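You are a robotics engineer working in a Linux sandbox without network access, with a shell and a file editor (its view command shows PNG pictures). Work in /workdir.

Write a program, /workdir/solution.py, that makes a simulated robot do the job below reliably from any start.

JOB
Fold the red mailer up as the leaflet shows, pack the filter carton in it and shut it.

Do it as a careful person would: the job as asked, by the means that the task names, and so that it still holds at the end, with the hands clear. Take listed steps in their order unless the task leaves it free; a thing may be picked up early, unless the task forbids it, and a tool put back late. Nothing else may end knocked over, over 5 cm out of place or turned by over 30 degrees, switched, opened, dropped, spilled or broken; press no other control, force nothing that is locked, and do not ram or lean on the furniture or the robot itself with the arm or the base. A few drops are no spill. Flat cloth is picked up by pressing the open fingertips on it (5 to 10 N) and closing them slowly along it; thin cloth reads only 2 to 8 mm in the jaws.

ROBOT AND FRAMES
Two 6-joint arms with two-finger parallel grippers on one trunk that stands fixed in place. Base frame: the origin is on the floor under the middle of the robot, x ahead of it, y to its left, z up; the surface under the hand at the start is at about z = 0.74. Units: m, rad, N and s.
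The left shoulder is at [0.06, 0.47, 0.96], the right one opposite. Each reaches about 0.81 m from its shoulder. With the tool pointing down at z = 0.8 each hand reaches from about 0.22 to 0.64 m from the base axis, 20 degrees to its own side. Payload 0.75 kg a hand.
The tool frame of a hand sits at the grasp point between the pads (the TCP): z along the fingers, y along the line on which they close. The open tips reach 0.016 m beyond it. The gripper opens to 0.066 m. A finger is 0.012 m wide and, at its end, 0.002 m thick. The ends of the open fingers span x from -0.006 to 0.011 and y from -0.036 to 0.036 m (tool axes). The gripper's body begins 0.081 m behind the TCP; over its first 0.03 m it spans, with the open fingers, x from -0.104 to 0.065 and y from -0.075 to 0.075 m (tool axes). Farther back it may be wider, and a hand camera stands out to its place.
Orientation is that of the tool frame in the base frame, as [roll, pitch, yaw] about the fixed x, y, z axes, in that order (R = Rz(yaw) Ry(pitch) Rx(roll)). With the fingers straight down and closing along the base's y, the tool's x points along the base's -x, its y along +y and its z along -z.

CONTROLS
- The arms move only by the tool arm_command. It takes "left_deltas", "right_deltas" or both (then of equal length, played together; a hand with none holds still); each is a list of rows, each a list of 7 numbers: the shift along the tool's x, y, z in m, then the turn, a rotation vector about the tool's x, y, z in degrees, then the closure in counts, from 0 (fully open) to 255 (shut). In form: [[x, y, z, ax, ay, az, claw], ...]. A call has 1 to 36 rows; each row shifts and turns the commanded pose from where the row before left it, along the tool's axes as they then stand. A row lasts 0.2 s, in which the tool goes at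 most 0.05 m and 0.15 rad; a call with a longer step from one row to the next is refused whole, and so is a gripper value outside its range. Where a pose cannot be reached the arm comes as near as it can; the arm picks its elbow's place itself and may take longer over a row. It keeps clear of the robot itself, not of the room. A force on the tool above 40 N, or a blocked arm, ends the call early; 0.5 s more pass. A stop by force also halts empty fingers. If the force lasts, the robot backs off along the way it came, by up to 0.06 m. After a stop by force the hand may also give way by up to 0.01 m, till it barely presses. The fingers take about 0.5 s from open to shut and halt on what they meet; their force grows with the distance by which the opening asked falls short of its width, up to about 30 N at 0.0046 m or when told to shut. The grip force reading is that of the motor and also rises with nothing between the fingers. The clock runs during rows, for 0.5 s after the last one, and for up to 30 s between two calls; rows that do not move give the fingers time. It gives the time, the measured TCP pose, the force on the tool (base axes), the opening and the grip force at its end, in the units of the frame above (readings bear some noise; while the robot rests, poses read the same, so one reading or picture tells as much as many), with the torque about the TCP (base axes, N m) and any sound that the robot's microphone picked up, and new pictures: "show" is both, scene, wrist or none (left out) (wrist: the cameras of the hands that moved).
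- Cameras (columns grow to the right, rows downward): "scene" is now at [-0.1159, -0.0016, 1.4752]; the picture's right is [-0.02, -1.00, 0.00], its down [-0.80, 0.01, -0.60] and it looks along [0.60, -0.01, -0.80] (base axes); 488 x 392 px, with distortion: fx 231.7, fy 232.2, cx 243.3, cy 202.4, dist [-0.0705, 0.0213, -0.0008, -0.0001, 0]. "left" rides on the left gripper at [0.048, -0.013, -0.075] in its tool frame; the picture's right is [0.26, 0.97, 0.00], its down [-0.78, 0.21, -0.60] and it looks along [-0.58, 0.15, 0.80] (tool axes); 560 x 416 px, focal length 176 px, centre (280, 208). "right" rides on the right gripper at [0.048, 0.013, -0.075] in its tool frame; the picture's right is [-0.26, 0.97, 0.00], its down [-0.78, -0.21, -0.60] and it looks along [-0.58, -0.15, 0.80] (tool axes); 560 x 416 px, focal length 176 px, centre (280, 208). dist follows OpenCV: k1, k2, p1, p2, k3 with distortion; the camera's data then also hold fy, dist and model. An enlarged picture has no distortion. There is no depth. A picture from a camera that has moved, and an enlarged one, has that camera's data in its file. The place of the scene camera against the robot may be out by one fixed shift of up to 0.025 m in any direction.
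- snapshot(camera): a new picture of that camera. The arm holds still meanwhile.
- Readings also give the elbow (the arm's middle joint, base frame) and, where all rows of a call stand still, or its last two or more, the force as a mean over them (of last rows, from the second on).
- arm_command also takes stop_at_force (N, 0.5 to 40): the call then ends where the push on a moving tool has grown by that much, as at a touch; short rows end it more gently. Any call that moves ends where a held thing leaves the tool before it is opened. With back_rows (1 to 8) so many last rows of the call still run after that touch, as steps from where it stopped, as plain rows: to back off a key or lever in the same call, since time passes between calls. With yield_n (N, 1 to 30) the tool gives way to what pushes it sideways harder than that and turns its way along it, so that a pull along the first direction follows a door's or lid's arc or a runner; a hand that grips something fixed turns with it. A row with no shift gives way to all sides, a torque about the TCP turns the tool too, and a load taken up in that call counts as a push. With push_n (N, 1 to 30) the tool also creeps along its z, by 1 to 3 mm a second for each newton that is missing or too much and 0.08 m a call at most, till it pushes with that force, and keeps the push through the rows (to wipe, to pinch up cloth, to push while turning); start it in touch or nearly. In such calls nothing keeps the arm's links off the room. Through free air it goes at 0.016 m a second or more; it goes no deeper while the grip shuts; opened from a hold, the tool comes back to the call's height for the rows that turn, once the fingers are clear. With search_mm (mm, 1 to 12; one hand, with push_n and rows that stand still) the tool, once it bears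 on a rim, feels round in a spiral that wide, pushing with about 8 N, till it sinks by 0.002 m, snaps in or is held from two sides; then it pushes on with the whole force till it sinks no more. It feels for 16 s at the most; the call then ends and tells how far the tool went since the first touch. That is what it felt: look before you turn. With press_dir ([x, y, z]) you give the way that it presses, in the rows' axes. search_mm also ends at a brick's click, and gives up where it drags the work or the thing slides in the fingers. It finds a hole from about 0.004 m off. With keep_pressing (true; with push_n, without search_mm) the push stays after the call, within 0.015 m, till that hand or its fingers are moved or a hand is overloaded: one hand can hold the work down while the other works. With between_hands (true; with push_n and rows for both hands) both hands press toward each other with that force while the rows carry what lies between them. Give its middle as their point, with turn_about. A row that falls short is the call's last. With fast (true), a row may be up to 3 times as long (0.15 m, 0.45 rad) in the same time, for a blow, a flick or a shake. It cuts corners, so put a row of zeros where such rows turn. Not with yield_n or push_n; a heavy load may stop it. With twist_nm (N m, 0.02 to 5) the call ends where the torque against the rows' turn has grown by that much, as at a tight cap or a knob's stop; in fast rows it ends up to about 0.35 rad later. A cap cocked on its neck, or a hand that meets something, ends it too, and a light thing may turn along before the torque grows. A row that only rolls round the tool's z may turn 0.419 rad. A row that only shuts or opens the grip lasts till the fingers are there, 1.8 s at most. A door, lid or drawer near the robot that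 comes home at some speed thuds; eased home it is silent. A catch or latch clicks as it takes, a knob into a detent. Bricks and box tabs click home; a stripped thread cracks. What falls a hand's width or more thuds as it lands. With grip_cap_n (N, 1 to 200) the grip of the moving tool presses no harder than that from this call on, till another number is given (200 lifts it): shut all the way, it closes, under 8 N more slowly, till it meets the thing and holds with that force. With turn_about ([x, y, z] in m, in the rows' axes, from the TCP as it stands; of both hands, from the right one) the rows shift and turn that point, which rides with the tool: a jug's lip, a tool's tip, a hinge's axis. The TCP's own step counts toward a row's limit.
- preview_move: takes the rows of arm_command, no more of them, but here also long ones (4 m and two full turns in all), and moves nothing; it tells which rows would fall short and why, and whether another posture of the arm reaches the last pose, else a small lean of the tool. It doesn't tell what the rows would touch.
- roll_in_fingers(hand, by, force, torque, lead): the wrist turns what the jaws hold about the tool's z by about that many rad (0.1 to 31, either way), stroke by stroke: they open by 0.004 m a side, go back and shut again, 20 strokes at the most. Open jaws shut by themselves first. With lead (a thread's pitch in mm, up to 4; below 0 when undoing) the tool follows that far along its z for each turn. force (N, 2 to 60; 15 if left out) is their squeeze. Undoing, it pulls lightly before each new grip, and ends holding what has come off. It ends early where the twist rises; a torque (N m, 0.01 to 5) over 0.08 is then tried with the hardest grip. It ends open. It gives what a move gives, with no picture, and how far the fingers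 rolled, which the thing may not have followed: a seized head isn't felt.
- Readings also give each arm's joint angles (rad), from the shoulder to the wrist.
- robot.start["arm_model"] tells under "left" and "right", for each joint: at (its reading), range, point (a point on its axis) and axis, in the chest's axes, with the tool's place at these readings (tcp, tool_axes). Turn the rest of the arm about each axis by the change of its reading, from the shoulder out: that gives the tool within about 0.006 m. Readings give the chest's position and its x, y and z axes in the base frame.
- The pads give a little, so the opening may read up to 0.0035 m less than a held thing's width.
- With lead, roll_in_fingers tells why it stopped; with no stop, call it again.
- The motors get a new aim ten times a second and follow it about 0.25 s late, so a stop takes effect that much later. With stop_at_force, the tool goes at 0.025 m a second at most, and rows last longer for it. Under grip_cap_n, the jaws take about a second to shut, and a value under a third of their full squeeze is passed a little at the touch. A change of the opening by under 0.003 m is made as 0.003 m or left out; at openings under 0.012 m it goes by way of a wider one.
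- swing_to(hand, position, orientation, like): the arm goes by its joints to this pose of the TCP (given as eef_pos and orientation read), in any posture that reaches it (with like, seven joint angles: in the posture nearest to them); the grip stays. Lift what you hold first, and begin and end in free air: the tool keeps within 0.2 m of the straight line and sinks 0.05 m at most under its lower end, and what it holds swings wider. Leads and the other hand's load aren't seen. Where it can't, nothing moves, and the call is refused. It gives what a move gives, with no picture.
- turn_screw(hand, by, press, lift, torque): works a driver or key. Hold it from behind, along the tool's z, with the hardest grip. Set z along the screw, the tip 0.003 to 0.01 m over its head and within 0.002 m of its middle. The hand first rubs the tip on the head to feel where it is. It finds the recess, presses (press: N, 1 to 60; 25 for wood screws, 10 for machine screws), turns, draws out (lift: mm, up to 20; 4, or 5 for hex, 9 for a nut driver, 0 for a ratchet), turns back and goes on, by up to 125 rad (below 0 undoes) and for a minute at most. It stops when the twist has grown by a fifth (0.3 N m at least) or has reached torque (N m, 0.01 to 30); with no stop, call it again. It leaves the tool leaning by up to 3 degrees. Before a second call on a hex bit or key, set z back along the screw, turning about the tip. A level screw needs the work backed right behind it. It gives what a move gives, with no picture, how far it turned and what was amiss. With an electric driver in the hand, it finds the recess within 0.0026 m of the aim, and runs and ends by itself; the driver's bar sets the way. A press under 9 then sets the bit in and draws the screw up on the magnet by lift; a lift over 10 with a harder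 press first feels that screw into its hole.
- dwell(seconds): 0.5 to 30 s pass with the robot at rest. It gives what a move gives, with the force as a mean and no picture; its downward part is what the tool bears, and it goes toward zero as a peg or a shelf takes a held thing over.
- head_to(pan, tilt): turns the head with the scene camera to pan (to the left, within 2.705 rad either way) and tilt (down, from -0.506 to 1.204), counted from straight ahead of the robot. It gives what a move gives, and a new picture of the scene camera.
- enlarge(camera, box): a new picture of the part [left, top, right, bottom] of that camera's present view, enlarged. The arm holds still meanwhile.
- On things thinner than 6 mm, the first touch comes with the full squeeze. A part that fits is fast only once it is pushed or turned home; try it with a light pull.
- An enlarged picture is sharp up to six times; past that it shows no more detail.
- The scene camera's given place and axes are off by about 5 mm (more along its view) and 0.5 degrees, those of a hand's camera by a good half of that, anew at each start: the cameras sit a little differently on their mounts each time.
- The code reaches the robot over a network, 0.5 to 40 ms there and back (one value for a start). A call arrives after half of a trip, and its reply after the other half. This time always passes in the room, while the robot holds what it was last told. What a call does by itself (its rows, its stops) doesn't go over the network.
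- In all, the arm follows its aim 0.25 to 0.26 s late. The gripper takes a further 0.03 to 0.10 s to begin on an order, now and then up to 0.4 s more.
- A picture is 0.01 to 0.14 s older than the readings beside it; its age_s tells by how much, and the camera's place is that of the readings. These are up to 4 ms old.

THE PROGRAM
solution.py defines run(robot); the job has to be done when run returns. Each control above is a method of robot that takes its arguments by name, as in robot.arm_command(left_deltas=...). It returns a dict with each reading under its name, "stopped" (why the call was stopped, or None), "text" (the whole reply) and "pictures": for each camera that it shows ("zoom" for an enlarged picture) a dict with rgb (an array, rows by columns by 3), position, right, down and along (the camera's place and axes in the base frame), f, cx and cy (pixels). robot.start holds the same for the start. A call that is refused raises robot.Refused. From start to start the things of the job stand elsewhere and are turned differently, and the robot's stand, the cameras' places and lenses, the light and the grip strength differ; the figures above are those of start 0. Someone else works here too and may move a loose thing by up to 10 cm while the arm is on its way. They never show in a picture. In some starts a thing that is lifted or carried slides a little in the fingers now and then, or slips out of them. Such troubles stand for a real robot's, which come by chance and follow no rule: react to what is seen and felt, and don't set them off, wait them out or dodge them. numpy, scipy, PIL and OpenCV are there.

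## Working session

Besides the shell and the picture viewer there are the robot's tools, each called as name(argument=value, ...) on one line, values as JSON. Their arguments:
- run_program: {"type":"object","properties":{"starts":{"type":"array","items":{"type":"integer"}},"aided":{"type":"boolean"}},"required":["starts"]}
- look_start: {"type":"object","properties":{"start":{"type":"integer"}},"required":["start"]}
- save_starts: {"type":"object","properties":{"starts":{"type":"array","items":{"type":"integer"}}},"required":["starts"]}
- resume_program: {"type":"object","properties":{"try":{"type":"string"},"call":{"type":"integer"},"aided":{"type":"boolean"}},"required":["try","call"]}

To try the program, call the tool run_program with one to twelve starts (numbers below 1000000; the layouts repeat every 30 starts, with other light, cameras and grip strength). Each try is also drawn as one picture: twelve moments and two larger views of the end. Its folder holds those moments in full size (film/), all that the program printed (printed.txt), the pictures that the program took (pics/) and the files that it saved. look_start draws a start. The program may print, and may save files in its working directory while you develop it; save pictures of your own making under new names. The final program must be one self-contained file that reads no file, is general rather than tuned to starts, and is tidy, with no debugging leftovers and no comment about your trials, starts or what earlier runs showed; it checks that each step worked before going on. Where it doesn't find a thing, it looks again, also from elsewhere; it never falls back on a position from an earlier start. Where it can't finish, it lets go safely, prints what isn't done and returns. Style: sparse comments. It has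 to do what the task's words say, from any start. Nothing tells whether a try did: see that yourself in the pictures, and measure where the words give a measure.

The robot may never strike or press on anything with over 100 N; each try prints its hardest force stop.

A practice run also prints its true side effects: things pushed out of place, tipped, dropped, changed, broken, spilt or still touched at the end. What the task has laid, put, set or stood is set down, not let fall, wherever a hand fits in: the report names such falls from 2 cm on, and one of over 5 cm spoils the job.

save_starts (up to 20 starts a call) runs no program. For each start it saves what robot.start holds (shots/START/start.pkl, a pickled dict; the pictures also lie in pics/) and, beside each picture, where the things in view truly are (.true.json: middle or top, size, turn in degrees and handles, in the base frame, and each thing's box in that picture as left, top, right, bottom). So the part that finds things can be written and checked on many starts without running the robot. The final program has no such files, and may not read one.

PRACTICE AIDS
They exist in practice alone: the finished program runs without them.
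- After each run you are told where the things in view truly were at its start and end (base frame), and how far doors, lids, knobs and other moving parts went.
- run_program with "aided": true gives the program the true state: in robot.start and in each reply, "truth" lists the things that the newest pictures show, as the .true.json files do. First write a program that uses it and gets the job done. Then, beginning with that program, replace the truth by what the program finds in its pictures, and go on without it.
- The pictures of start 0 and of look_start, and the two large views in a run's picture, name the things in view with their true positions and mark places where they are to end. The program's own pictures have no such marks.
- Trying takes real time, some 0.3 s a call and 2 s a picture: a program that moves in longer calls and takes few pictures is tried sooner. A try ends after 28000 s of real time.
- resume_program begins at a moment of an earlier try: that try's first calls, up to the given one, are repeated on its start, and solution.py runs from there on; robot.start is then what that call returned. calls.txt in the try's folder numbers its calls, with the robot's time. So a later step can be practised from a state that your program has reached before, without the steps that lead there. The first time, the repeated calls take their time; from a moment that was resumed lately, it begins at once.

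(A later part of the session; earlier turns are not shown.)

```bash
cd /workdir && cat src/c_model.py src/d_vision.py
```

```text
# ---------------------------------------------------------------- the mailer

CARD = 2.7  # thickness
HALF_X, HALF_Y, WALL = 88.4, 51.5, 53.0
CARTON = vec(50, 100, 28)

# A panel as it lies in the flat blank: the point and the axis of its crease, and its corners.
# cuts lists the sides, by their first corner, that are the blank's outline, slits those cut within it.
Panel = namedtuple("Panel", "parent pivot axis corners cuts slits", defaults=((),))


def symmetric(half):
    return half + [(-x, y) for x, y in reversed(half)]


def blank():
    panels = {
        "floor": Panel(None, None, None, symmetric([(88.4, -51.5), (88.4, 51.5)]), ()),
        "front": Panel("floor", (0, -51.5), -EX, symmetric([(8, -96), (11, -104.5), (85.6, -104.5), (85.6, -51.5)]),
                       (1, 5), (0, 6, 7)),
        "back": Panel("floor", (0, 51.5), EX, symmetric([(85.6, 51.5), (85.6, 104.6)]), ()),
        "lid": Panel("back", (0, 104.6), EX, symmetric([(77.7, 104.6), (77.7, 204.3)]), ()),
        "tuck": Panel("lid", (0, 204.3), EX,
                      symmetric([(72.4, 204.3), (72.4, 227.3), (71, 236.3), (66.5, 244), (59, 249.4), (50, 250.8)]),
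                      tuple(range(11))),
    }
    ear = [(85, 54.7), (128.8, 54.8), (132.4, 58.4), (132.4, 86.7), (107.4, 101), (85, 102.3)]
    wing = [(77, 107.3), (88.2, 110.1), (99.7, 117.9), (110.8, 131.7), (120.9, 148.6), (120.9, 182), (77, 197.6)]
    for s in (-1, 1):
        sided = {
            "front ear": ("front", 85, [(x, -y) for x, y in ear], (1, 2, 3, 4), (0,)),
            "back ear": ("back", 85, ear, (1, 2, 3, 4), (0,)),
            "outer": ("floor", 88.4, [(88.4, -52.7), (141.4, -52.7), (141.4, 52.7), (88.4, 52.7)], (), (0, 2)),
            "top": (("outer", s), 141.4, [(141.4, -48.7), (148.2, -48.4), (148.2, 48.4), (141.4, 48.7)], (0, 2)),
            "inner": (("top", s), 148.2,
                      [(148.2, -48.4), (199.3, -45.7), (199.3, -12), (199.3, 12), (199.3, 45.7), (148.2, 48.4)],
                      (0, 1, 3, 4)),
            "wing": ("lid", 77, wing, tuple(range(6))),
        }
        for name, (parent, x, corners, *sides) in sided.items():
            panels[name, s] = Panel(parent, (s * x, 0), -s * EY, [(s * a, b) for a, b in corners], *sides)
    return panels


PANELS = blank()
CREASES = [name for name in PANELS if name != "floor"]


def placed(angles):
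    """Where each panel's flat coordinates lie in the mailer's frame, z = 0 in the middle of the card."""
    frames = {}
    for name, panel in PANELS.items():
        if panel.parent is None:
            frames[name] = Pose((0, 0, CARD / 2))
        else:
            R, pivot = turn(panel.axis * np.radians(angles.get(name, 0.0))), vec(*panel.pivot, 0)
            frames[name] = frames[panel.parent] @ Pose(pivot - R @ pivot, R)
    return frames


def rim(name, sides, spacing=3.0):
    """Points along sides of a panel, each with a point further along and one further out."""
    corners = np.c_[PANELS[name].corners, np.zeros(len(PANELS[name].corners))]
    out = []
    for i in sides:
        a, b = corners[i], corners[(i + 1) % len(corners)]
        along = unit(b - a)
        outward = np.cross(along, EZ)
        outward *= np.sign(outward @ ((a + b) / 2 - corners.mean(0)))
        count = max(1, int(np.linalg.norm(b - a) / spacing))
        for part in (np.arange(count) + 0.5) / count:
            p = a + part * (b - a)
            out.append([p, p + along, p + outward])
    return np.array(out).reshape(-1, 3, 3)


def face(name, spacing):
    """Points all over a panel."""
    corners = np.float32(PANELS[name].corners)
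    grid = block(*zip(corners.min(0), corners.max(0)), (0, 0), step=spacing)
    inside = [cv2.pointPolygonTest(corners, (x, y), True) > -0.1 for x, y, _ in grid]
    return np.concatenate([np.unique(grid[inside], axis=0), np.c_[corners, np.zeros(len(corners))]])


def facets(corners, thickness, cuts=()):
    """The faces of a slab, as corners and outward normal, and whether each is a cut edge."""
    flat, lift = np.c_[corners, np.zeros(len(corners))], EZ * thickness / 2
    out = [(flat + lift, EZ, False), (flat - lift, -EZ, False)]
    for i, (a, b) in enumerate(zip(flat, np.roll(flat, -1, 0))):
        normal = unit(np.cross(b - a, EZ))
        normal *= np.sign(normal @ (a - flat.mean(0)))
        out.append((np.array([a + lift, b + lift, b - lift, a - lift]), normal, i in cuts))
    return out


FACES = {name: face(name, 6.0) for name in PANELS}
FACETS = {name: facets(panel.corners, CARD, panel.cuts + panel.slits) for name, panel in PANELS.items()}
RIMS = {name: np.concatenate([rim(name, range(len(panel.corners))) + EZ * z for z in (-CARD / 2, CARD / 2)])
        for name, panel in PANELS.items()}
FLAT_RIM = np.concatenate([rim(name, panel.cuts) for name, panel in PANELS.items()]) + EZ * CARD


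def finger_rim():
    """The outlines of the open fingers' ends as a hand's camera sees them, in the tool's frame."""
    out = []
    for s in (-1, 1):
        for a, b, outward in (((-1.3, 33, 16), (8.4, 33, 16), EZ), ((-1.3, 33, 16), (-8, 34.7, -4), -EX),
                              ((8.4, 35.3, 16), (12.6, 43.5, -4), EX + s * EY)):
            a, b = vec(*a) * (1, s, 1), vec(*b) * (1, s, 1)
            out += [[p, p + unit(b - a), p + outward] for p in np.linspace(a, b, 12)[2:-2]]
    return np.array(out)


# ---------------------------------------------------------------- pictures

class View:
    """A picture without distortion, and the camera that took it."""

    def __init__(self, picture, pose=None):
        self.rgb = cv2.GaussianBlur(picture["rgb"].astype(np.float32), (0, 0), 0.7)
        self.red = self.rgb[..., 0] - 1.25 * self.rgb[..., 1]
        self.f, self.centre = picture["f"], vec(picture["cx"], picture["cy"]) - 0.5
        R = Rotation.from_matrix(np.column_stack([picture[k] for k in ("right", "down", "along")])).as_matrix()
        self.told = Pose(1000 * vec(*picture["position"]), R)
        self.pose = pose or self.told

    def pixels(self, local):
        return self.centre + self.f * local[..., :2] / np.maximum(local[..., 2:], 1.0)

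    def project(self, points):
        return self.pixels(self.pose.inv()(points))

    @staticmethod
    def sample(image, uv):
        return ndimage.map_coordinates(image, [uv[..., 1], uv[..., 0]], order=1, cval=np.nan)

    def from_above(self, xs, ys, z):
        grid = np.stack([*np.meshgrid(xs, ys), np.full((len(ys), len(xs)), z)], -1)
        uv = self.project(grid).astype(np.float32)
        return cv2.remap(self.rgb, uv[..., 0], uv[..., 1], cv2.INTER_LINEAR)

    def steps(self, image, uv, normals, reach):
        """How much an image falls at each half pixel along the normals, and how bright it is to either side."""
        line = uv[:, None] + np.arange(-reach - 3, reach + 3.1, 0.5)[:, None] * normals[:, None]
        values, light = self.sample(image, line), np.nan_to_num(self.sample(self.rgb[..., 0], line))
        return np.nan_to_num(values[:, 5:-7] - values[:, 7:-5]), light[:, :-12], light[:, 12:]

    @cached_property
    def evidence(self):
        """From 1 for red card to -1 for anything else that is bright; 0 where the black robot is in the way."""
        r, g = self.rgb[..., 0], self.rgb[..., 1]
        red = (r > 1.75 * g) & (r > 20)
        if not red.any():
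            return np.zeros(red.shape, np.float32)
        hue = g / np.maximum(r, 1)
        return np.clip((1.55 - hue / np.median(hue[red])) / 0.3, -1, 1) * (red | (r > 0.55 * np.median(r[red])))

    @cached_property
    def bench(self):
        """The colour of the wood."""
        wood = self.rgb[(self.rgb[..., 0] < 1.6 * self.rgb[..., 1]) & (self.rgb[..., 2] < 0.85 * self.rgb[..., 1])]
        return np.median(wood[wood[:, 0] > 0.6 * np.percentile(wood[:, 0], 90)], axis=0) if len(wood) else np.ones(3)

    def carton_edges(self, uv, normals, reach):
        r, g, b = (self.rgb / self.bench).transpose(2, 0, 1)
        return self.steps(80 * np.maximum(b - r, 1.5 * (r - g)), uv, normals, reach)[0]

    def card_edges(self, uv, normals, reach):
        fall, inside, outside = self.steps(self.red, uv, normals, reach)
        return fall * (outside > 0.7 * inside)  # a black finger in front of the card makes no edge

    def fold_edges(self, uv, normals, reach):
        return self.steps(self.red, uv, normals, reach)[0]

    def finger_edges(self, uv, normals, reach):
        return self.steps(-self.rgb[..., 0], uv, normals, reach)[0]


def outward_normals(uv):
    along = uv[:, 1] - uv[:, 0]
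    normals = np.c_[along[:, 1], -along[:, 0]]
    normals /= np.maximum(np.linalg.norm(normals, axis=1, keepdims=True), 1e-9)
    return normals * np.where(((uv[:, 2] - uv[:, 0]) * normals).sum(1) < 0, -1, 1)[:, None]


def strongest(profiles, reach):
    """The offset in pixels and the height of each profile's peak."""
    i, k = np.arange(len(profiles)), np.clip(profiles.argmax(1), 1, profiles.shape[1] - 2)
    a, b, c = profiles[i, k - 1], profiles[i, k], profiles[i, k + 1]
    return 0.5 * (k + np.clip(0.5 * (a - c) / np.minimum(a - 2 * b + c, -1e-6), -1, 1)) - reach, b


Fit = namedtuple("Fit", "x hits information")


def fit_edges(view, edges, model, spread, reaches, start=None):
    """Finds the x for which model(x), rim points in the camera's frame, lies on the picture's edges."""
    spread = np.asarray(spread, float)
    x = np.zeros(len(spread)) if start is None else np.array(start, float)
    for reach in reaches:
        local = model(x)
        uv = view.pixels(local)
        normals = outward_normals(uv)
        offset, height = strongest(edges(uv[:, 0], normals, reach), reach)
        seen = (height > max(4.0, 0.25 * np.percentile(height, 90))) & (local[:, 0, 2] > 20)
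        J = np.stack([((view.pixels(model(x + d)[:, 0]) - uv[:, 0]) * normals).sum(1) / d.sum()
                      for d in np.diag(spread * 1e-3)], 1)
        step, scale = np.zeros(len(x)), max(reach / 6, 0.5)
        for _ in range(8):
            weight = seen / (1 + ((offset - J @ step) / scale) ** 2) / scale**2
            information = J.T @ (J * weight[:, None])
            step = np.linalg.solve(information + np.diag(spread**-2), J.T @ (weight * offset) - x / spread**2)
        x = x + step
    return Fit(x, seen & (np.abs(offset - J @ step) < 1.0), information)


def wood_or_red(rgb):
    """1 for red card, -1 for the bench and other bright things, 0 for what is dark or unseen."""
    r, g = rgb[..., 0], rgb[..., 1]
    red = (r > 1.75 * g) & (r > 30)
    bright = ~red & (r > 0.7 * np.median(r[red])) if red.any() else ~red
    return red.astype(np.float32) - bright


def shadow(angles, pose, eye, origin, cell, size):
    """The mailer's outline as it is seen from the eye against the bench."""
    mask = np.zeros((size, size), np.uint8)
    for name, frame in placed(angles).items():
        corners = (pose @ frame)(np.c_[PANELS[name].corners, np.zeros(len(PANELS[name].corners))])
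        flat = eye + (corners - eye) * ((TABLE - eye[2]) / (corners[:, 2:] - eye[2]))
        cv2.fillPoly(mask, [np.round(((flat[:, :2] - origin) / cell + size // 2) * 8).astype(np.int32)], 1, shift=3)
    return mask


def search_mailer(view, angles, around, yaws, reach):
    """The pose on the bench at which the mailer's outline covers the red best, and how well."""
    cell, size = 3.0, 201
    half = size // 2 + int(reach / cell)
    ticks = np.arange(-half, half + 1) * cell
    ground = wood_or_red(view.from_above(around[0] + ticks, around[1] + ticks, TABLE))
    best = (-np.inf, None)
    for yaw in yaws:
        mask = shadow(angles, on_table(*around[:2], yaw), view.pose.p, around[:2], cell, size)
        border = cv2.dilate(mask, np.ones((9, 9), np.uint8)) - mask
        scores = cv2.matchTemplate(ground, mask.astype(np.float32) - border, cv2.TM_CCORR)
        _, score, _, at = cv2.minMaxLoc(scores)
        shift = (vec(*at) - int(reach / cell)) * cell
        best = max(best, (score / mask.sum(), on_table(*(around[:2] + shift), yaw)), key=lambda b: b[0])
    return best


def camera_from_blank(view, mailer, spread, reaches):
    """The camera's pose from the outline of the flat blank."""
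    local = (view.pose.inv() @ mailer)(FLAT_RIM)
    fit = fit_edges(view, view.card_edges, lambda x: small_pose(x).inv()(local), spread, reaches)
    return view.pose @ small_pose(fit.x), fit


def blank_from_camera(view, mailer, reaches):
    def model(x):
        return (view.pose.inv() @ mailer @ Pose((x[0], x[1], 0), about(EZ, x[2])))(FLAT_RIM)

    fit = fit_edges(view, view.card_edges, model, (20, 20, 10), reaches)
    return mailer @ Pose((*fit.x[:2], 0), about(EZ, fit.x[2])), fit


def fit_arm(arm, shots, mailer, mount):
    """Fits the arm's stand, its joint offsets and its camera's mount to pictures of the flat blank."""
    spread = np.r_[[15] * 3, np.radians([0.7] * 3), np.radians([1, 1, 1, 3, 3, 3]), [5] * 3, np.radians([1] * 3)]
    floor = np.diag(np.r_[[0.3] * 3, np.radians([0.06] * 3)] ** 2)

    def adopt(x):
        arm.stand = Pose(mailer.p) @ small_pose(x[:6]) @ Pose(-mailer.p)
        arm.offsets, arm.lens = x[6:12], mount @ small_pose(x[12:])

    def misses(x):
        adopt(x)
        return np.concatenate([w @ ((arm.flange(q) @ arm.lens).inv() @ seen).twist() for q, seen, w in found]
                              + [x / spread])

    x, found = np.zeros(18), []
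    wide, narrow = (30, 30, 20, 20, 12, 8, 5, 3, 3), (12, 8, 5, 3, 3)
    for reaches in (wide, wide, narrow):
        adopt(x)
        found = []
        for q, view in shots:
            view.pose = arm.flange(q) @ arm.lens
            seen, fit = camera_from_blank(view, mailer, np.r_[[15] * 3, np.radians([5] * 3)], reaches)
            if fit.hits.sum() > 100:
                cover = 4 * np.linalg.inv(fit.information + 1e-6 * np.eye(6)) + floor
                found.append((q, seen, np.linalg.cholesky(np.linalg.inv(cover)).T))
        if len(found) < 3:
            return False
        x = least_squares(misses, x, x_scale=spread, loss="soft_l1", max_nfev=25).x
    left_over = np.linalg.norm(misses(x)[:-18].reshape(-1, 6), axis=1)
    arm.quality = np.round(left_over, 1)
    return np.sum(left_over < 7) >= 6


def fit_fingers(arm, views, mount):
    """Finds the fingertips against the hand's camera."""
    view = views[0]
    view.rgb = np.median([v.rgb for v in views], axis=0)
    local, points = mount.inv(), finger_rim()
    fit = fit_edges(view, view.finger_edges, lambda x: local(points + x), [4] * 3, (12, 12, 8, 5, 3, 3))
    arm.hand = arm.lens @ local @ Pose(fit.x) @ TIP
    return fit.hits.mean() > 0.7


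def render(view, pose, angles):
    """Where a camera would see the mailer's red faces, and the mailer's inverse depth, at twice the picture's size."""
    red, near = np.zeros((2, *(2 * n for n in view.red.shape)), np.float32)
    for name, frame in placed(angles).items():
        local = view.pose.inv() @ pose @ frame
        for corners, normal, cut in FACETS[name]:
            corners, normal = local(corners), local.R @ normal
            uv = 2 * view.pixels(corners) + 0.5
            low, high = (np.clip(e, 0, red.shape[::-1]).astype(int) for e in (uv.min(0), uv.max(0) + 2))
            if normal @ corners[0] > -1 or np.any(high <= low):
                continue
            mask = cv2.fillPoly(np.zeros((high - low)[::-1], np.uint8), [np.int32((uv - low) * 16)], 1, shift=4)
            x, y = ((np.arange(low[k], high[k]) / 2 - 0.25 - view.centre[k]) / view.f for k in (0, 1))
            depth = (normal[0] * x + normal[1] * y[:, None] + normal[2]) / (normal @ corners[0])
            depth = np.minimum(depth, 1 / corners[:, 2].min())
            window = np.s_[low[1]:high[1], low[0]:high[0]]
            front = (mask > 0) & (depth > near[window])
            near[window][front], red[window][front] = depth[front], not cut
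    return red, near


def visible_rims(view, pose, angles):
    """For each panel, the rim points at which the camera sees the red end, turned away from the red."""
    red, near = render(view, pose, angles)
    found = {}
    for name, frame in placed(angles).items():
        local, points = view.pose.inv() @ pose @ frame, RIMS[name].copy()
        across = np.cross(points[:, 1] - points[:, 0], points[:, 0] - local.inv().p)
        across /= np.linalg.norm(across, axis=1, keepdims=True)
        points[:, 2] = points[:, 0] + across
        seen = local(points)
        uv = view.pixels(seen)
        line = uv[:, None, 0] + vec(-2.5, -1.2, 0, 1.2, 2.5)[:, None] * outward_normals(uv)[:, None]
        colour = view.sample(red, 2 * line + 0.5)
        step = colour[:, 1] - colour[:, 3]
        points[step < 0, 2] -= 2 * across[step < 0]
        in_front = view.sample(near, 2 * line[:, 2] + 0.5) < 1 / (seen[:, 0, 2] - 4)
        broad = np.where(step > 0, colour[:, 0], colour[:, 4]) > 0.8
        in_sight = np.abs(view.sample(view.evidence, line[:, ::4])).sum(1) > 0
        found[name] = points[in_front & broad & in_sight & (np.abs(step) > 0.8)]
    return found, red


def agreement(view, pose, angles):
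    """How well the mailer's faces and edges explain the picture."""
    rims, red = visible_rims(view, pose, angles)
    uv = view.project(np.concatenate([(pose @ frame)(rims[name]) for name, frame in placed(angles).items()]))
    heights = view.fold_edges(uv[:, 0], outward_normals(uv), 1).max(1, initial=0)
    edges = np.minimum(8 * heights / max(view.red[::4, ::4].max(), 1), 1) - 0.5
    return edges.sum() + 0.15 * (cv2.resize(red, None, fx=0.5, fy=0.5) * view.evidence).sum()


Sight = namedtuple("Sight", "score pose angles hits")


def best_of(sights):
    return max(sights, key=lambda sight: sight.score)


def fit_mailer(view, pose, angles, loose, reaches):
    """Fits the mailer's pose to a picture, and by a few degrees its loose creases."""
    def state(x):
        bent = {name: angles[name] + by for name, by in zip(loose, x[3:])}
        return pose @ Pose((x[0], x[1], 0), about(EZ, x[2])), {**angles, **bent}

    def model(x):
        there, bent = state(x)
        local = view.pose.inv() @ there
        return np.concatenate([(local @ frame)(rims[name]) for name, frame in placed(bent).items()])

    x = np.zeros(3 + len(loose))
    for reach in reaches:
        rims, _ = visible_rims(view, *state(x))
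        if sum(map(len, rims.values())) < 30:
            return Sight(-np.inf, pose, angles, 0.0)
        x, hits, _ = fit_edges(view, view.fold_edges, model, [10, 10, 5] + [1.5] * len(loose), (reach,), x)
    return Sight(agreement(view, *state(x)), *state(x), hits.mean())


def scan_crease(view, sight, crease, loose):
    """Tries a crease at all of its angles."""
    options = [{**sight.angles, crease: angle} for angle in np.arange(-6, 125, 3.0)]
    scores = np.array([agreement(view, sight.pose, angles) for angles in options])
    peaks = [k for k in np.argsort(-scores) if scores[k] == scores[max(k - 2, 0):k + 3].max()]
    return best_of([sight] + [fit_mailer(view, sight.pose, options[k], loose, (4, 3, 2)) for k in peaks[:3]])


def search_carton(view, around, reach, bottom=TABLE):
    """The pose at which the white carton with its red band fits best, and how well."""
    cell, half = 2.5, 38
    ticks = np.arange(-half - int(reach / cell), half + int(reach / cell) + 1) * cell
    r, g, b = view.from_above(around[0] + ticks, around[1] + ticks, bottom + CARTON[2]).transpose(2, 0, 1)
    red = r > 1.6 * g
    lit = red | (g > 0.5 * view.bench[1])
    white, red = (np.float32(lit * (2.0 * it - 1)) for it in (b > 1.2 * r * view.bench[2] / view.bench[0], red))
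    cells = np.stack(np.meshgrid(*[np.arange(-half, half + 1) * cell] * 2), -1)
    foot = (view.pose.p - around)[:2] * CARTON[2] / (view.pose.p[2] - bottom)
    out_of_reach = around[0] + ticks[half:-half] > 625
    best = (-np.inf, None)
    for yaw in np.arange(0, 360, 6):
        layers = np.array([(cells - foot * part) @ about(EZ, yaw)[:2, :2] for part in np.linspace(0, 1, 6)])
        beyond = (np.abs(layers) - CARTON[:2] / 2).max(-1)
        band, outside = (beyond[0] < 0) & (layers[0, ..., 1] > CARTON[1] / 2 - 17), beyond.min(0)
        body, band, ring = (np.float32(m / m.sum()) for m in ((outside < 0) & ~band, band, (outside > 0) & (outside < 10)))
        scores = cv2.matchTemplate(white, body - ring, cv2.TM_CCORR) + cv2.matchTemplate(red, band / 3, cv2.TM_CCORR)
        _, score, _, at = cv2.minMaxLoc(scores - 2 * out_of_reach)
        pose = Pose((*(around[:2] + ticks[half:][list(at)]), bottom), about(EZ, yaw))
        best = max(best, (score, pose), key=lambda found: found[0])
    return best


def fit_carton(view, pose):
    """Fits the carton's outline to a picture. Returns its pose and the share of the outline that was seen."""
    corners = block(*zip(CARTON * (-0.5, -0.5, 0), CARTON * (0.5, 0.5, 1)), step=200)
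    ring = corners[cv2.convexHull(np.float32(view.project(pose(corners))), returnPoints=False)[:, 0]]
    points = np.array([[p, p + unit(b - a), 2 * p - corners.mean(0)] for a, b in zip(ring, np.roll(ring, 1, 0))
                       for p in np.linspace(a, b, int(np.linalg.norm(b - a) / 3))[1:-1]])

    def moved(x):
        return pose @ Pose((x[0], x[1], 0), about(EZ, x[2]))

    fits = [fit_edges(view, view.carton_edges, lambda x: (view.pose.inv() @ moved(x))(points), (4, 4, 4), (8, 5, 3, 3),
                      (0, 0, yaw)) for yaw in (0, -3, 3)]
    fit = max(fits, key=lambda fit: fit.hits.sum())
    return moved(fit.x), fit.hits.mean()
```

```bash
cd /workdir && cat src/e_bench.py src/g_hands.py
```

```text
# ---------------------------------------------------------------- finding things

BENCH_MIDDLE = vec(420, -60, TABLE)


class Bench(Rig):
    """The robot with what it knows of its own errors and of the things in front of it."""

    def __init__(self, robot):
        super().__init__(robot)
        self.scene = self.eye = self.mailer = self.carton = None
        self.angles = dict.fromkeys(CREASES, 0.0)
        self.loose = list(CREASES)  # the creases that nothing holds yet
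        self.untouched = False

    def body(self):
        """Points all over the mailer."""
        return np.concatenate([(self.mailer @ frame)(FACES[name]) for name, frame in placed(self.angles).items()])

    def clearance(self, arm):
        """A function that tells how far the arm at some joints is from the mailer, the other arm and the bench."""
        other = self.other(arm)
        things = [*other.hull(other.goal, other.gap)] + ([self.body()] if self.mailer else [])
        tree = cKDTree(np.concatenate(things))

        def measure(q):
            points = np.concatenate(arm.hull(q, arm.gap))
            beside = (points[:, 0] < 235) | (np.abs(points[:, 1]) > 200)
            height = points[:, 2] - TABLE
            return min(tree.query(points, distance_upper_bound=40)[0].min(), (height - 35 * beside).min(),
                       np.maximum(605 + 0.2 * height - points[:, 0], height - 260).min(), 1000 * arm.margin(q) - 30)

        return measure

    def travel(self, arm, goal, **options):
        """Takes an arm to the given joints, lifting it and turning it aside as far as that is needed."""
        measure = self.clearance(arm)
        enough = min(25.0, measure(arm.goal), measure(goal)) - 3
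        best = (-np.inf, None)
        for aside, lift in sorted(np.ndindex(5, 4), key=sum):
            detour = 0.14 * vec(-aside, -lift, 0, 0, 0, 0)
            route = [arm.goal + detour, goal + detour, goal] if detour.any() else [goal]
            best = max(best, (min(map(measure, between([arm.goal, *route], 0.06))), route), key=lambda b: b[0])
            if best[0] >= enough:
                break
        return self.swing(arm, best[1], **options)

    def park(self, *arms, gap=None):
        for arm in arms:
            rest = arm.joints_for(Pose((300, -arm.sign * 300, TABLE + 200), DOWN))
            arm.gap = arm.gap if gap is None else gap
            if np.abs(rest - arm.goal).max() > 0.01:
                self.travel(arm, rest)

    def zoom(self, centre, radius):
        """An enlarged picture of the scene camera round a point."""
        local = (self.eye or self.scene.told).inv()(centre)
        u, v = self.scene.pixels(local)
        rows, columns = self.scene.red.shape
        half = np.clip(self.scene.f * radius / local[2], rows / 12, rows / 2) * vec(columns / rows, 1)
        middle = np.clip((u, v), half, vec(columns, rows) - half)
        box = [int(round(e)) for e in (*(middle - half), *(middle + half))]
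        return View(self.robot.enlarge(camera="scene", box=box)["pictures"]["zoom"], self.eye)

    def find_blank(self):
        """Finds the flat blank and sets the scene camera right by it."""
        for pan, tilt in ((0.0, 0.98), (0.3, 0.9), (-0.3, 0.9)):
            self.scene = View(self.take(self.robot.head_to(pan=pan, tilt=tilt))["pictures"]["scene"])
            self.eye = None
            middle = vec(400, 0, TABLE)
            score, pose = search_mailer(self.zoom(middle, 380), {}, middle, np.arange(-180, 180, 4), 280)
            if score < 0.6:
                continue
            view = self.zoom(pose((0, 50, 0)), 220)
            pose, _ = blank_from_camera(view, pose, (16, 12, 8, 6))
            eye, fit = camera_from_blank(view, pose, np.r_[[25] * 3, np.radians([1.5] * 3)], (10, 8, 5, 3, 3, 3))
            if fit.hits.mean() > 0.55:
                self.eye, self.mailer = eye, pose
                return
        raise Failure("the flat mailer was not found")

    def blank_has_moved(self):
        view = self.zoom(self.mailer((0, 50, 0)), 220)
        pose, fit = blank_from_camera(view, self.mailer, (5, 3, 3))
        return fit.hits.mean() < 0.4 or np.abs(pose(FLAT_RIM[:, 0]) - self.mailer(FLAT_RIM[:, 0])).max() > 1.0

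    def calibrate(self, arm):
        """Looks at the blank from several postures to learn where the fingertips truly are."""
        target = self.mailer((0, 30, 0))
        home = np.degrees(np.arctan2(*(arm.shoulder - target)[1::-1]))
        shots = []
        for side, lean, distance, roll in ((0, 20, 150, 1.6), (45, 35, 130, 1.0), (55, 15, 110, 0.3),
                                           (10, 5, 120, -0.6), (-10, 30, 140, -1.5), (-55, 20, 110, -0.9),
                                           (-50, 40, 150, 0.0), (-20, 45, 160, 0.9), (0, 25, 100, 0.1)):
            for ease in (0, 8, 16):
                heading = home - arm.sign * side
                back = vec(sin(lean + ease) * cos(heading), sin(lean + ease) * sin(heading), cos(lean + ease))
                q = arm.joints_for(Pose(target + distance * back, axes(-back, EY)))
                q[5] = roll
                if arm.margin(q) > 0.12:
                    reply = self.travel(arm, q, show="wrist")
                    view = View(reply["pictures"][arm.name])
                    mount = arm.tcp.inv() @ view.told
                    shots.append((arm.q, view))
                    break
        self.park(arm)
        return fit_arm(arm, shots, self.mailer, mount) and fit_fingers(arm, [view for _, view in shots], mount)

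    def get_bearings(self):
        self.park(*self.arms, gap=OPEN)
        self.find_blank()
        self.note_found()
        for arm in self.arms:
            for _ in range(3):
                good = self.calibrate(arm)
                self.note_calibration(arm, good)
                if self.blank_has_moved():
                    self.look()
                elif good:
                    break
            else:
                raise Failure(f"the {arm.name} hand could not be measured against the mailer")

    def views(self, centre, radius):
        """Pictures of a place: from the head, then a wider one with the arms aside, then from each hand."""
        yield self.zoom(centre, radius)
        self.park(*self.arms)
        yield self.zoom(centre, radius + 130)
        for arm in self.arms:
            back = unit(unit((arm.shoulder - centre) * (1, 1, 0)) + 1.2 * EZ)
            q = arm.joints_for(Pose(centre + 260 * back, axes(-back, EY)))
            if arm.lens and arm.margin(q) > 0.1:
                picture = self.travel(arm, q, show="wrist")["pictures"][arm.name]
                view = View(picture, arm.flange(arm.q) @ arm.lens)
                self.park(arm)
                yield view

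    def framing(self):
        """The middle and the radius of a picture that shows the whole mailer."""
        local = self.eye.inv()(self.body())
        low, high = local.min(0), local.max(0)
        return self.eye((low + high) / 2), max((high - low)[:2] / (2.4, 2)) + 35

    def locate(self, view, angles, turns):
        """The mailer with these creases, where it should be or wherever it fits better."""
        _, pose = search_mailer(view, angles, self.mailer.p, self.mailer.yaw + turns, 130)
        _, pose = search_mailer(view, angles, pose.p, pose.yaw + np.arange(-4, 5, 2), 30)
        return best_of(fit_mailer(view, guess, angles, (), (8, 5, 3)) for guess in (self.mailer, pose))

    def look(self, creases=(), before=None):
        """Finds where the mailer is now, and how far the given creases are folded."""
        turns = np.arange(-40, 41, 5)
        for view in self.views(*self.framing()):
            sight = best_of(self.locate(view, angles, turns) for angles in (self.angles, before) if angles)
            sight = fit_mailer(view, sight.pose, sight.angles, self.loose, (5, 3, 2))
            for crease in creases:
                sight = scan_crease(view, sight, crease, self.loose)
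            self.note_sight(sight)
            if sight.hits > 0.72:
                self.mailer, self.angles, self.untouched = sight.pose, sight.angles, True
                return
            turns, creases = np.arange(-180, 180, 5), [*creases, *(c for c in self.loose if c not in creases)]
        raise Failure("the mailer was lost from sight")

    def watch_mailer(self):
        """A last look before the hands touch the mailer."""
        view = self.zoom(*self.framing())
        sight = self.locate(view, self.angles, np.arange(-40, 41, 5))
        shift = np.linalg.norm((sight.pose @ self.mailer.inv())(self.body()) - self.body(), axis=1).max()
        if shift > 5 and sight.hits > 0.6 and sight.score > agreement(view, self.mailer, self.angles) + 50:
            self.mailer = sight.pose
            raise Stopped("the mailer was moved")

    def find_carton(self):
        """Finds the carton on the bench."""
        centre, reach = (self.carton.p, 130) if self.carton else (BENCH_MIDDLE - 150 * EY, 220)
        for view in self.views(centre, reach + 40):
            score, pose = search_carton(view, centre, reach)
            if score > 1.3:
                close = self.zoom(pose.p, 125)
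                score, pose = search_carton(close, pose.p, 15)
                pose, hits = fit_carton(close, pose)
                self.note_carton(pose, score, hits)
                if score > 1.4 and hits > 0.25:
                    self.carton = pose
                    return
            centre, reach = BENCH_MIDDLE, 330
        raise Failure("the carton was not found")

    def watch_carton(self):
        """A last look before the fingers go down beside the carton."""
        pose, hits = fit_carton(self.zoom(self.carton.p, 125), self.carton)
        self.note_carton(pose, 0, hits)
        if hits < 0.25 or np.linalg.norm(pose.p - self.carton.p) > 6:
            raise Stopped("the carton was moved")

    def carton_is_in(self):
        view = self.zoom(self.mailer((0, 20, 30)), 150)
        score, pose = search_carton(view, self.mailer.p, 60, TABLE + CARD)
        inside = self.mailer.inv() @ pose
        self.note("carton in the box %.2f %s %.0f" % (score, inside.p, inside.yaw))
        return score > 1.4 and abs(inside.p[0]) < 24 and abs(inside.p[1]) < 24 and abs(cos(inside.yaw)) < 0.45


# ---------------------------------------------------------------- hands at the mailer

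TURNING_PLACE = vec(380, 25, TABLE)
BLANK_MIDDLE = vec(0, 40, CARD)
DRAG_FORCE = 8.0


def heading(azimuth):
    return vec(cos(azimuth), sin(azimuth), 0)


def leaning(azimuth, lean, camera):
    """The axes of a hand that leans toward one azimuth, with its large camera toward another."""
    back = heading(azimuth) * sin(lean) + EZ * cos(lean)
    tip = about(heading(azimuth + 90), lean)
    return axes(-back, tip @ heading(camera + 90))


def mirrored(pose, side):
    flip = np.diag([side, 1.0, 1.0])
    return Pose(flip @ pose.p, flip @ pose.R @ np.diag([1.0, side, 1.0]))


class Hands(Bench):
    """Moves that are given in the mailer's frame."""

    def at(self, point, R, side=1):
        """A pose at the mailer, given for its right side."""
        return self.mailer @ mirrored(Pose(point, R), side)

    def direction(self, v, side=1):
        return self.mailer.R @ (v * vec(side, 1, 1))

    def arm_at(self, side):
        return self.right if side > 0 else self.left

    def planned(self, arm):
        return arm.flange(arm.goal) @ arm.hand

    def reach(self, poses, gap, back=40.0, up=50.0, watch=None):
        """Brings hands through free air to their poses."""
        for arm, pose in poses.items():
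            arm.gap = gap
            self.travel(arm, arm.joints_for(pose.moved(EZ * up - pose.R[:, 2] * back)))
        if watch or self.untouched:
            self.untouched = False
            (watch or self.watch_mailer)()
        self.move({arm: [Way(pose)] for arm, pose in poses.items()}, 90, free=True)

    def press(self, poses, gap, force, **approach):
        """Sets fingertips down and presses."""
        self.reach({arm: pose.moved(EZ * 8) for arm, pose in poses.items()}, gap, **approach)
        self.move({arm: [Way(pose, None, -EZ * force * part) for part in (0, 0.5, 1)] for arm, pose in poses.items()}, 40)

    def leave(self, *arms, back=40.0, up=50.0, gap=None):
        paths = {}
        for arm in arms:
            here = self.planned(arm)
            paths[arm] = [Way(here, gap), Way(here.moved(EZ * 6 - here.R[:, 2] * 6)),
                          Way(here.moved(EZ * up - here.R[:, 2] * back))]
        self.move(paths, 120, free=True)

    def drag(self, goal):
        """One stroke with fingertips on the flat blank, which is turned only where it has room all round.

        Returns where the blank should be then.
        """
        pivot = self.mailer(BLANK_MIDDLE)
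        angle = wrap(goal.yaw - self.mailer.yaw)
        shift = ((TURNING_PLACE if abs(angle) > 20 else goal(BLANK_MIDDLE)) - pivot) * (1, 1, 0)
        if abs(angle) > 3 and np.linalg.norm(shift) < 35:
            angle /= np.ceil(abs(angle) / 62)
            there = Pose(pivot + shift, about(EZ, angle)) @ Pose(-pivot) @ self.mailer
            angle += np.clip(angle, -14, 14)
            spots = {arm: pivot - arm.sign * 84 * heading(90 - angle / 2) for arm in self.arms}
        else:
            there, angle, shift = self.mailer.moved(shift), 0.0, shift + 5 * unit(shift)
            spots = {self.right if pivot[1] + shift[1] / 2 < 0 else self.left: pivot}
        poses = {arm: Pose(spot, leaning(-90 * arm.sign, 20, 0)) for arm, spot in spots.items()}
        self.press(poses, 0, DRAG_FORCE, back=0, up=60)
        paths = {arm: [] for arm in poses}
        for arm, pose in poses.items():
            for part in np.linspace(0, 1, 7)[1:]:
                now, then = (pivot + p * shift + about(EZ, p * angle) @ (pose.p - pivot) for p in (part, part - 0.01))
                paths[arm].append(Way(Pose(now, pose.R), None, DRAG_FORCE * (0.45 * unit(now - then) - EZ)))
        self.move(paths, 80)
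        self.note('dragged %.0f %s' % (angle, shift), arm)
        self.leave(*poses, back=0, up=60)
        return there

    def grasp_front(self, side, x, radius, force):
        """The hand of one side takes the upright front wall. Returns its pose in the mailer's frame."""
        arm = self.arm_at(side)
        R = about(EX, (90 - self.angles["front"]) / 2) @ leaning(0, 15, 0)
        grip = mirrored(Pose(placed(self.angles)["front"]((x, -HALF_Y - radius, 0)), R), side)
        self.reach({arm: self.mailer @ grip}, 40, back=50, up=0)
        self.move({arm: [Way(self.mailer @ grip, 0)] * 5}, grip_cap_n=force)
        self.note("gripped", arm)
        return grip

    def release(self, arm, gap=30, back=60):
        """Stops pressing, opens the fingers and draws them back."""
        here = Pose(arm.pose.p, self.planned(arm).R)
        self.move({arm: [Way(here), Way(here, gap), Way(here), Way(here), Way(here.moved(-here.R[:, 2] * back))]},
                  free=True, grip_cap_n=200)

    def steer(self, goal):
        """Slides the mailer to a pose, holding it by its upright front wall."""
        side = -1 if self.mailer.p[1] + goal.p[1] > 60 and goal.yaw < -70 else 1
        arm, wall = self.arm_at(side), placed(self.angles)["front"]((40, -HALF_Y - 34, 0))
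        grip = mirrored(Pose(wall, leaning(-90, (90 - self.angles["front"]) / 2, 0)), side)
        self.reach({arm: self.mailer @ grip}, 40, back=50, up=0)
        self.move({arm: [Way(self.mailer @ grip, 0)] * 3}, grip_cap_n=15)
        self.note("gripped", arm)
        self.move({arm: [Way(self.mailer.toward(goal, part) @ grip) for part in np.linspace(0, 1, 7)[1:]]}, 90, free=True)
        self.note("steered", arm)
        self.release(arm)
        return goal

    def bring(self, goal, within):
        """Moves the mailer to a pose on the bench."""
        for stroke in range(20):
            slack = within + max(stroke - 10, 0)
            if abs(wrap(goal.yaw - self.mailer.yaw)) < slack / 2.4 and np.linalg.norm(goal.p - self.mailer.p) < slack:
                return self.park(*self.arms)
            self.mailer = (self.steer if self.angles["front"] > 50 else self.drag)(goal)
            self.look()
        raise Failure("the mailer could not be moved to where the hands can work on it")

    def back_off(self):
        """Sets down what is carried, stops pressing, opens the fingers and draws both hands clear."""
        for arm in self.arms:
            for _ in range(3):
                try:
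                    if self.carrying and arm.width > 40 and arm.gap == 0:
                        height = max(arm.pose.p[2] - self.carrying.p[2], 0)
                        self.move({arm: [Way(self.carrying.moved(EZ * height)), Way(self.carrying)]}, 60)
                    if arm.pose.p[2] < TABLE + 195:
                        self.release(arm, OPEN if arm.width > 1.2 else 0, 50)
                    break
                except (Failure, self.robot.Refused):
                    self.carrying = None
        self.carrying = None
```

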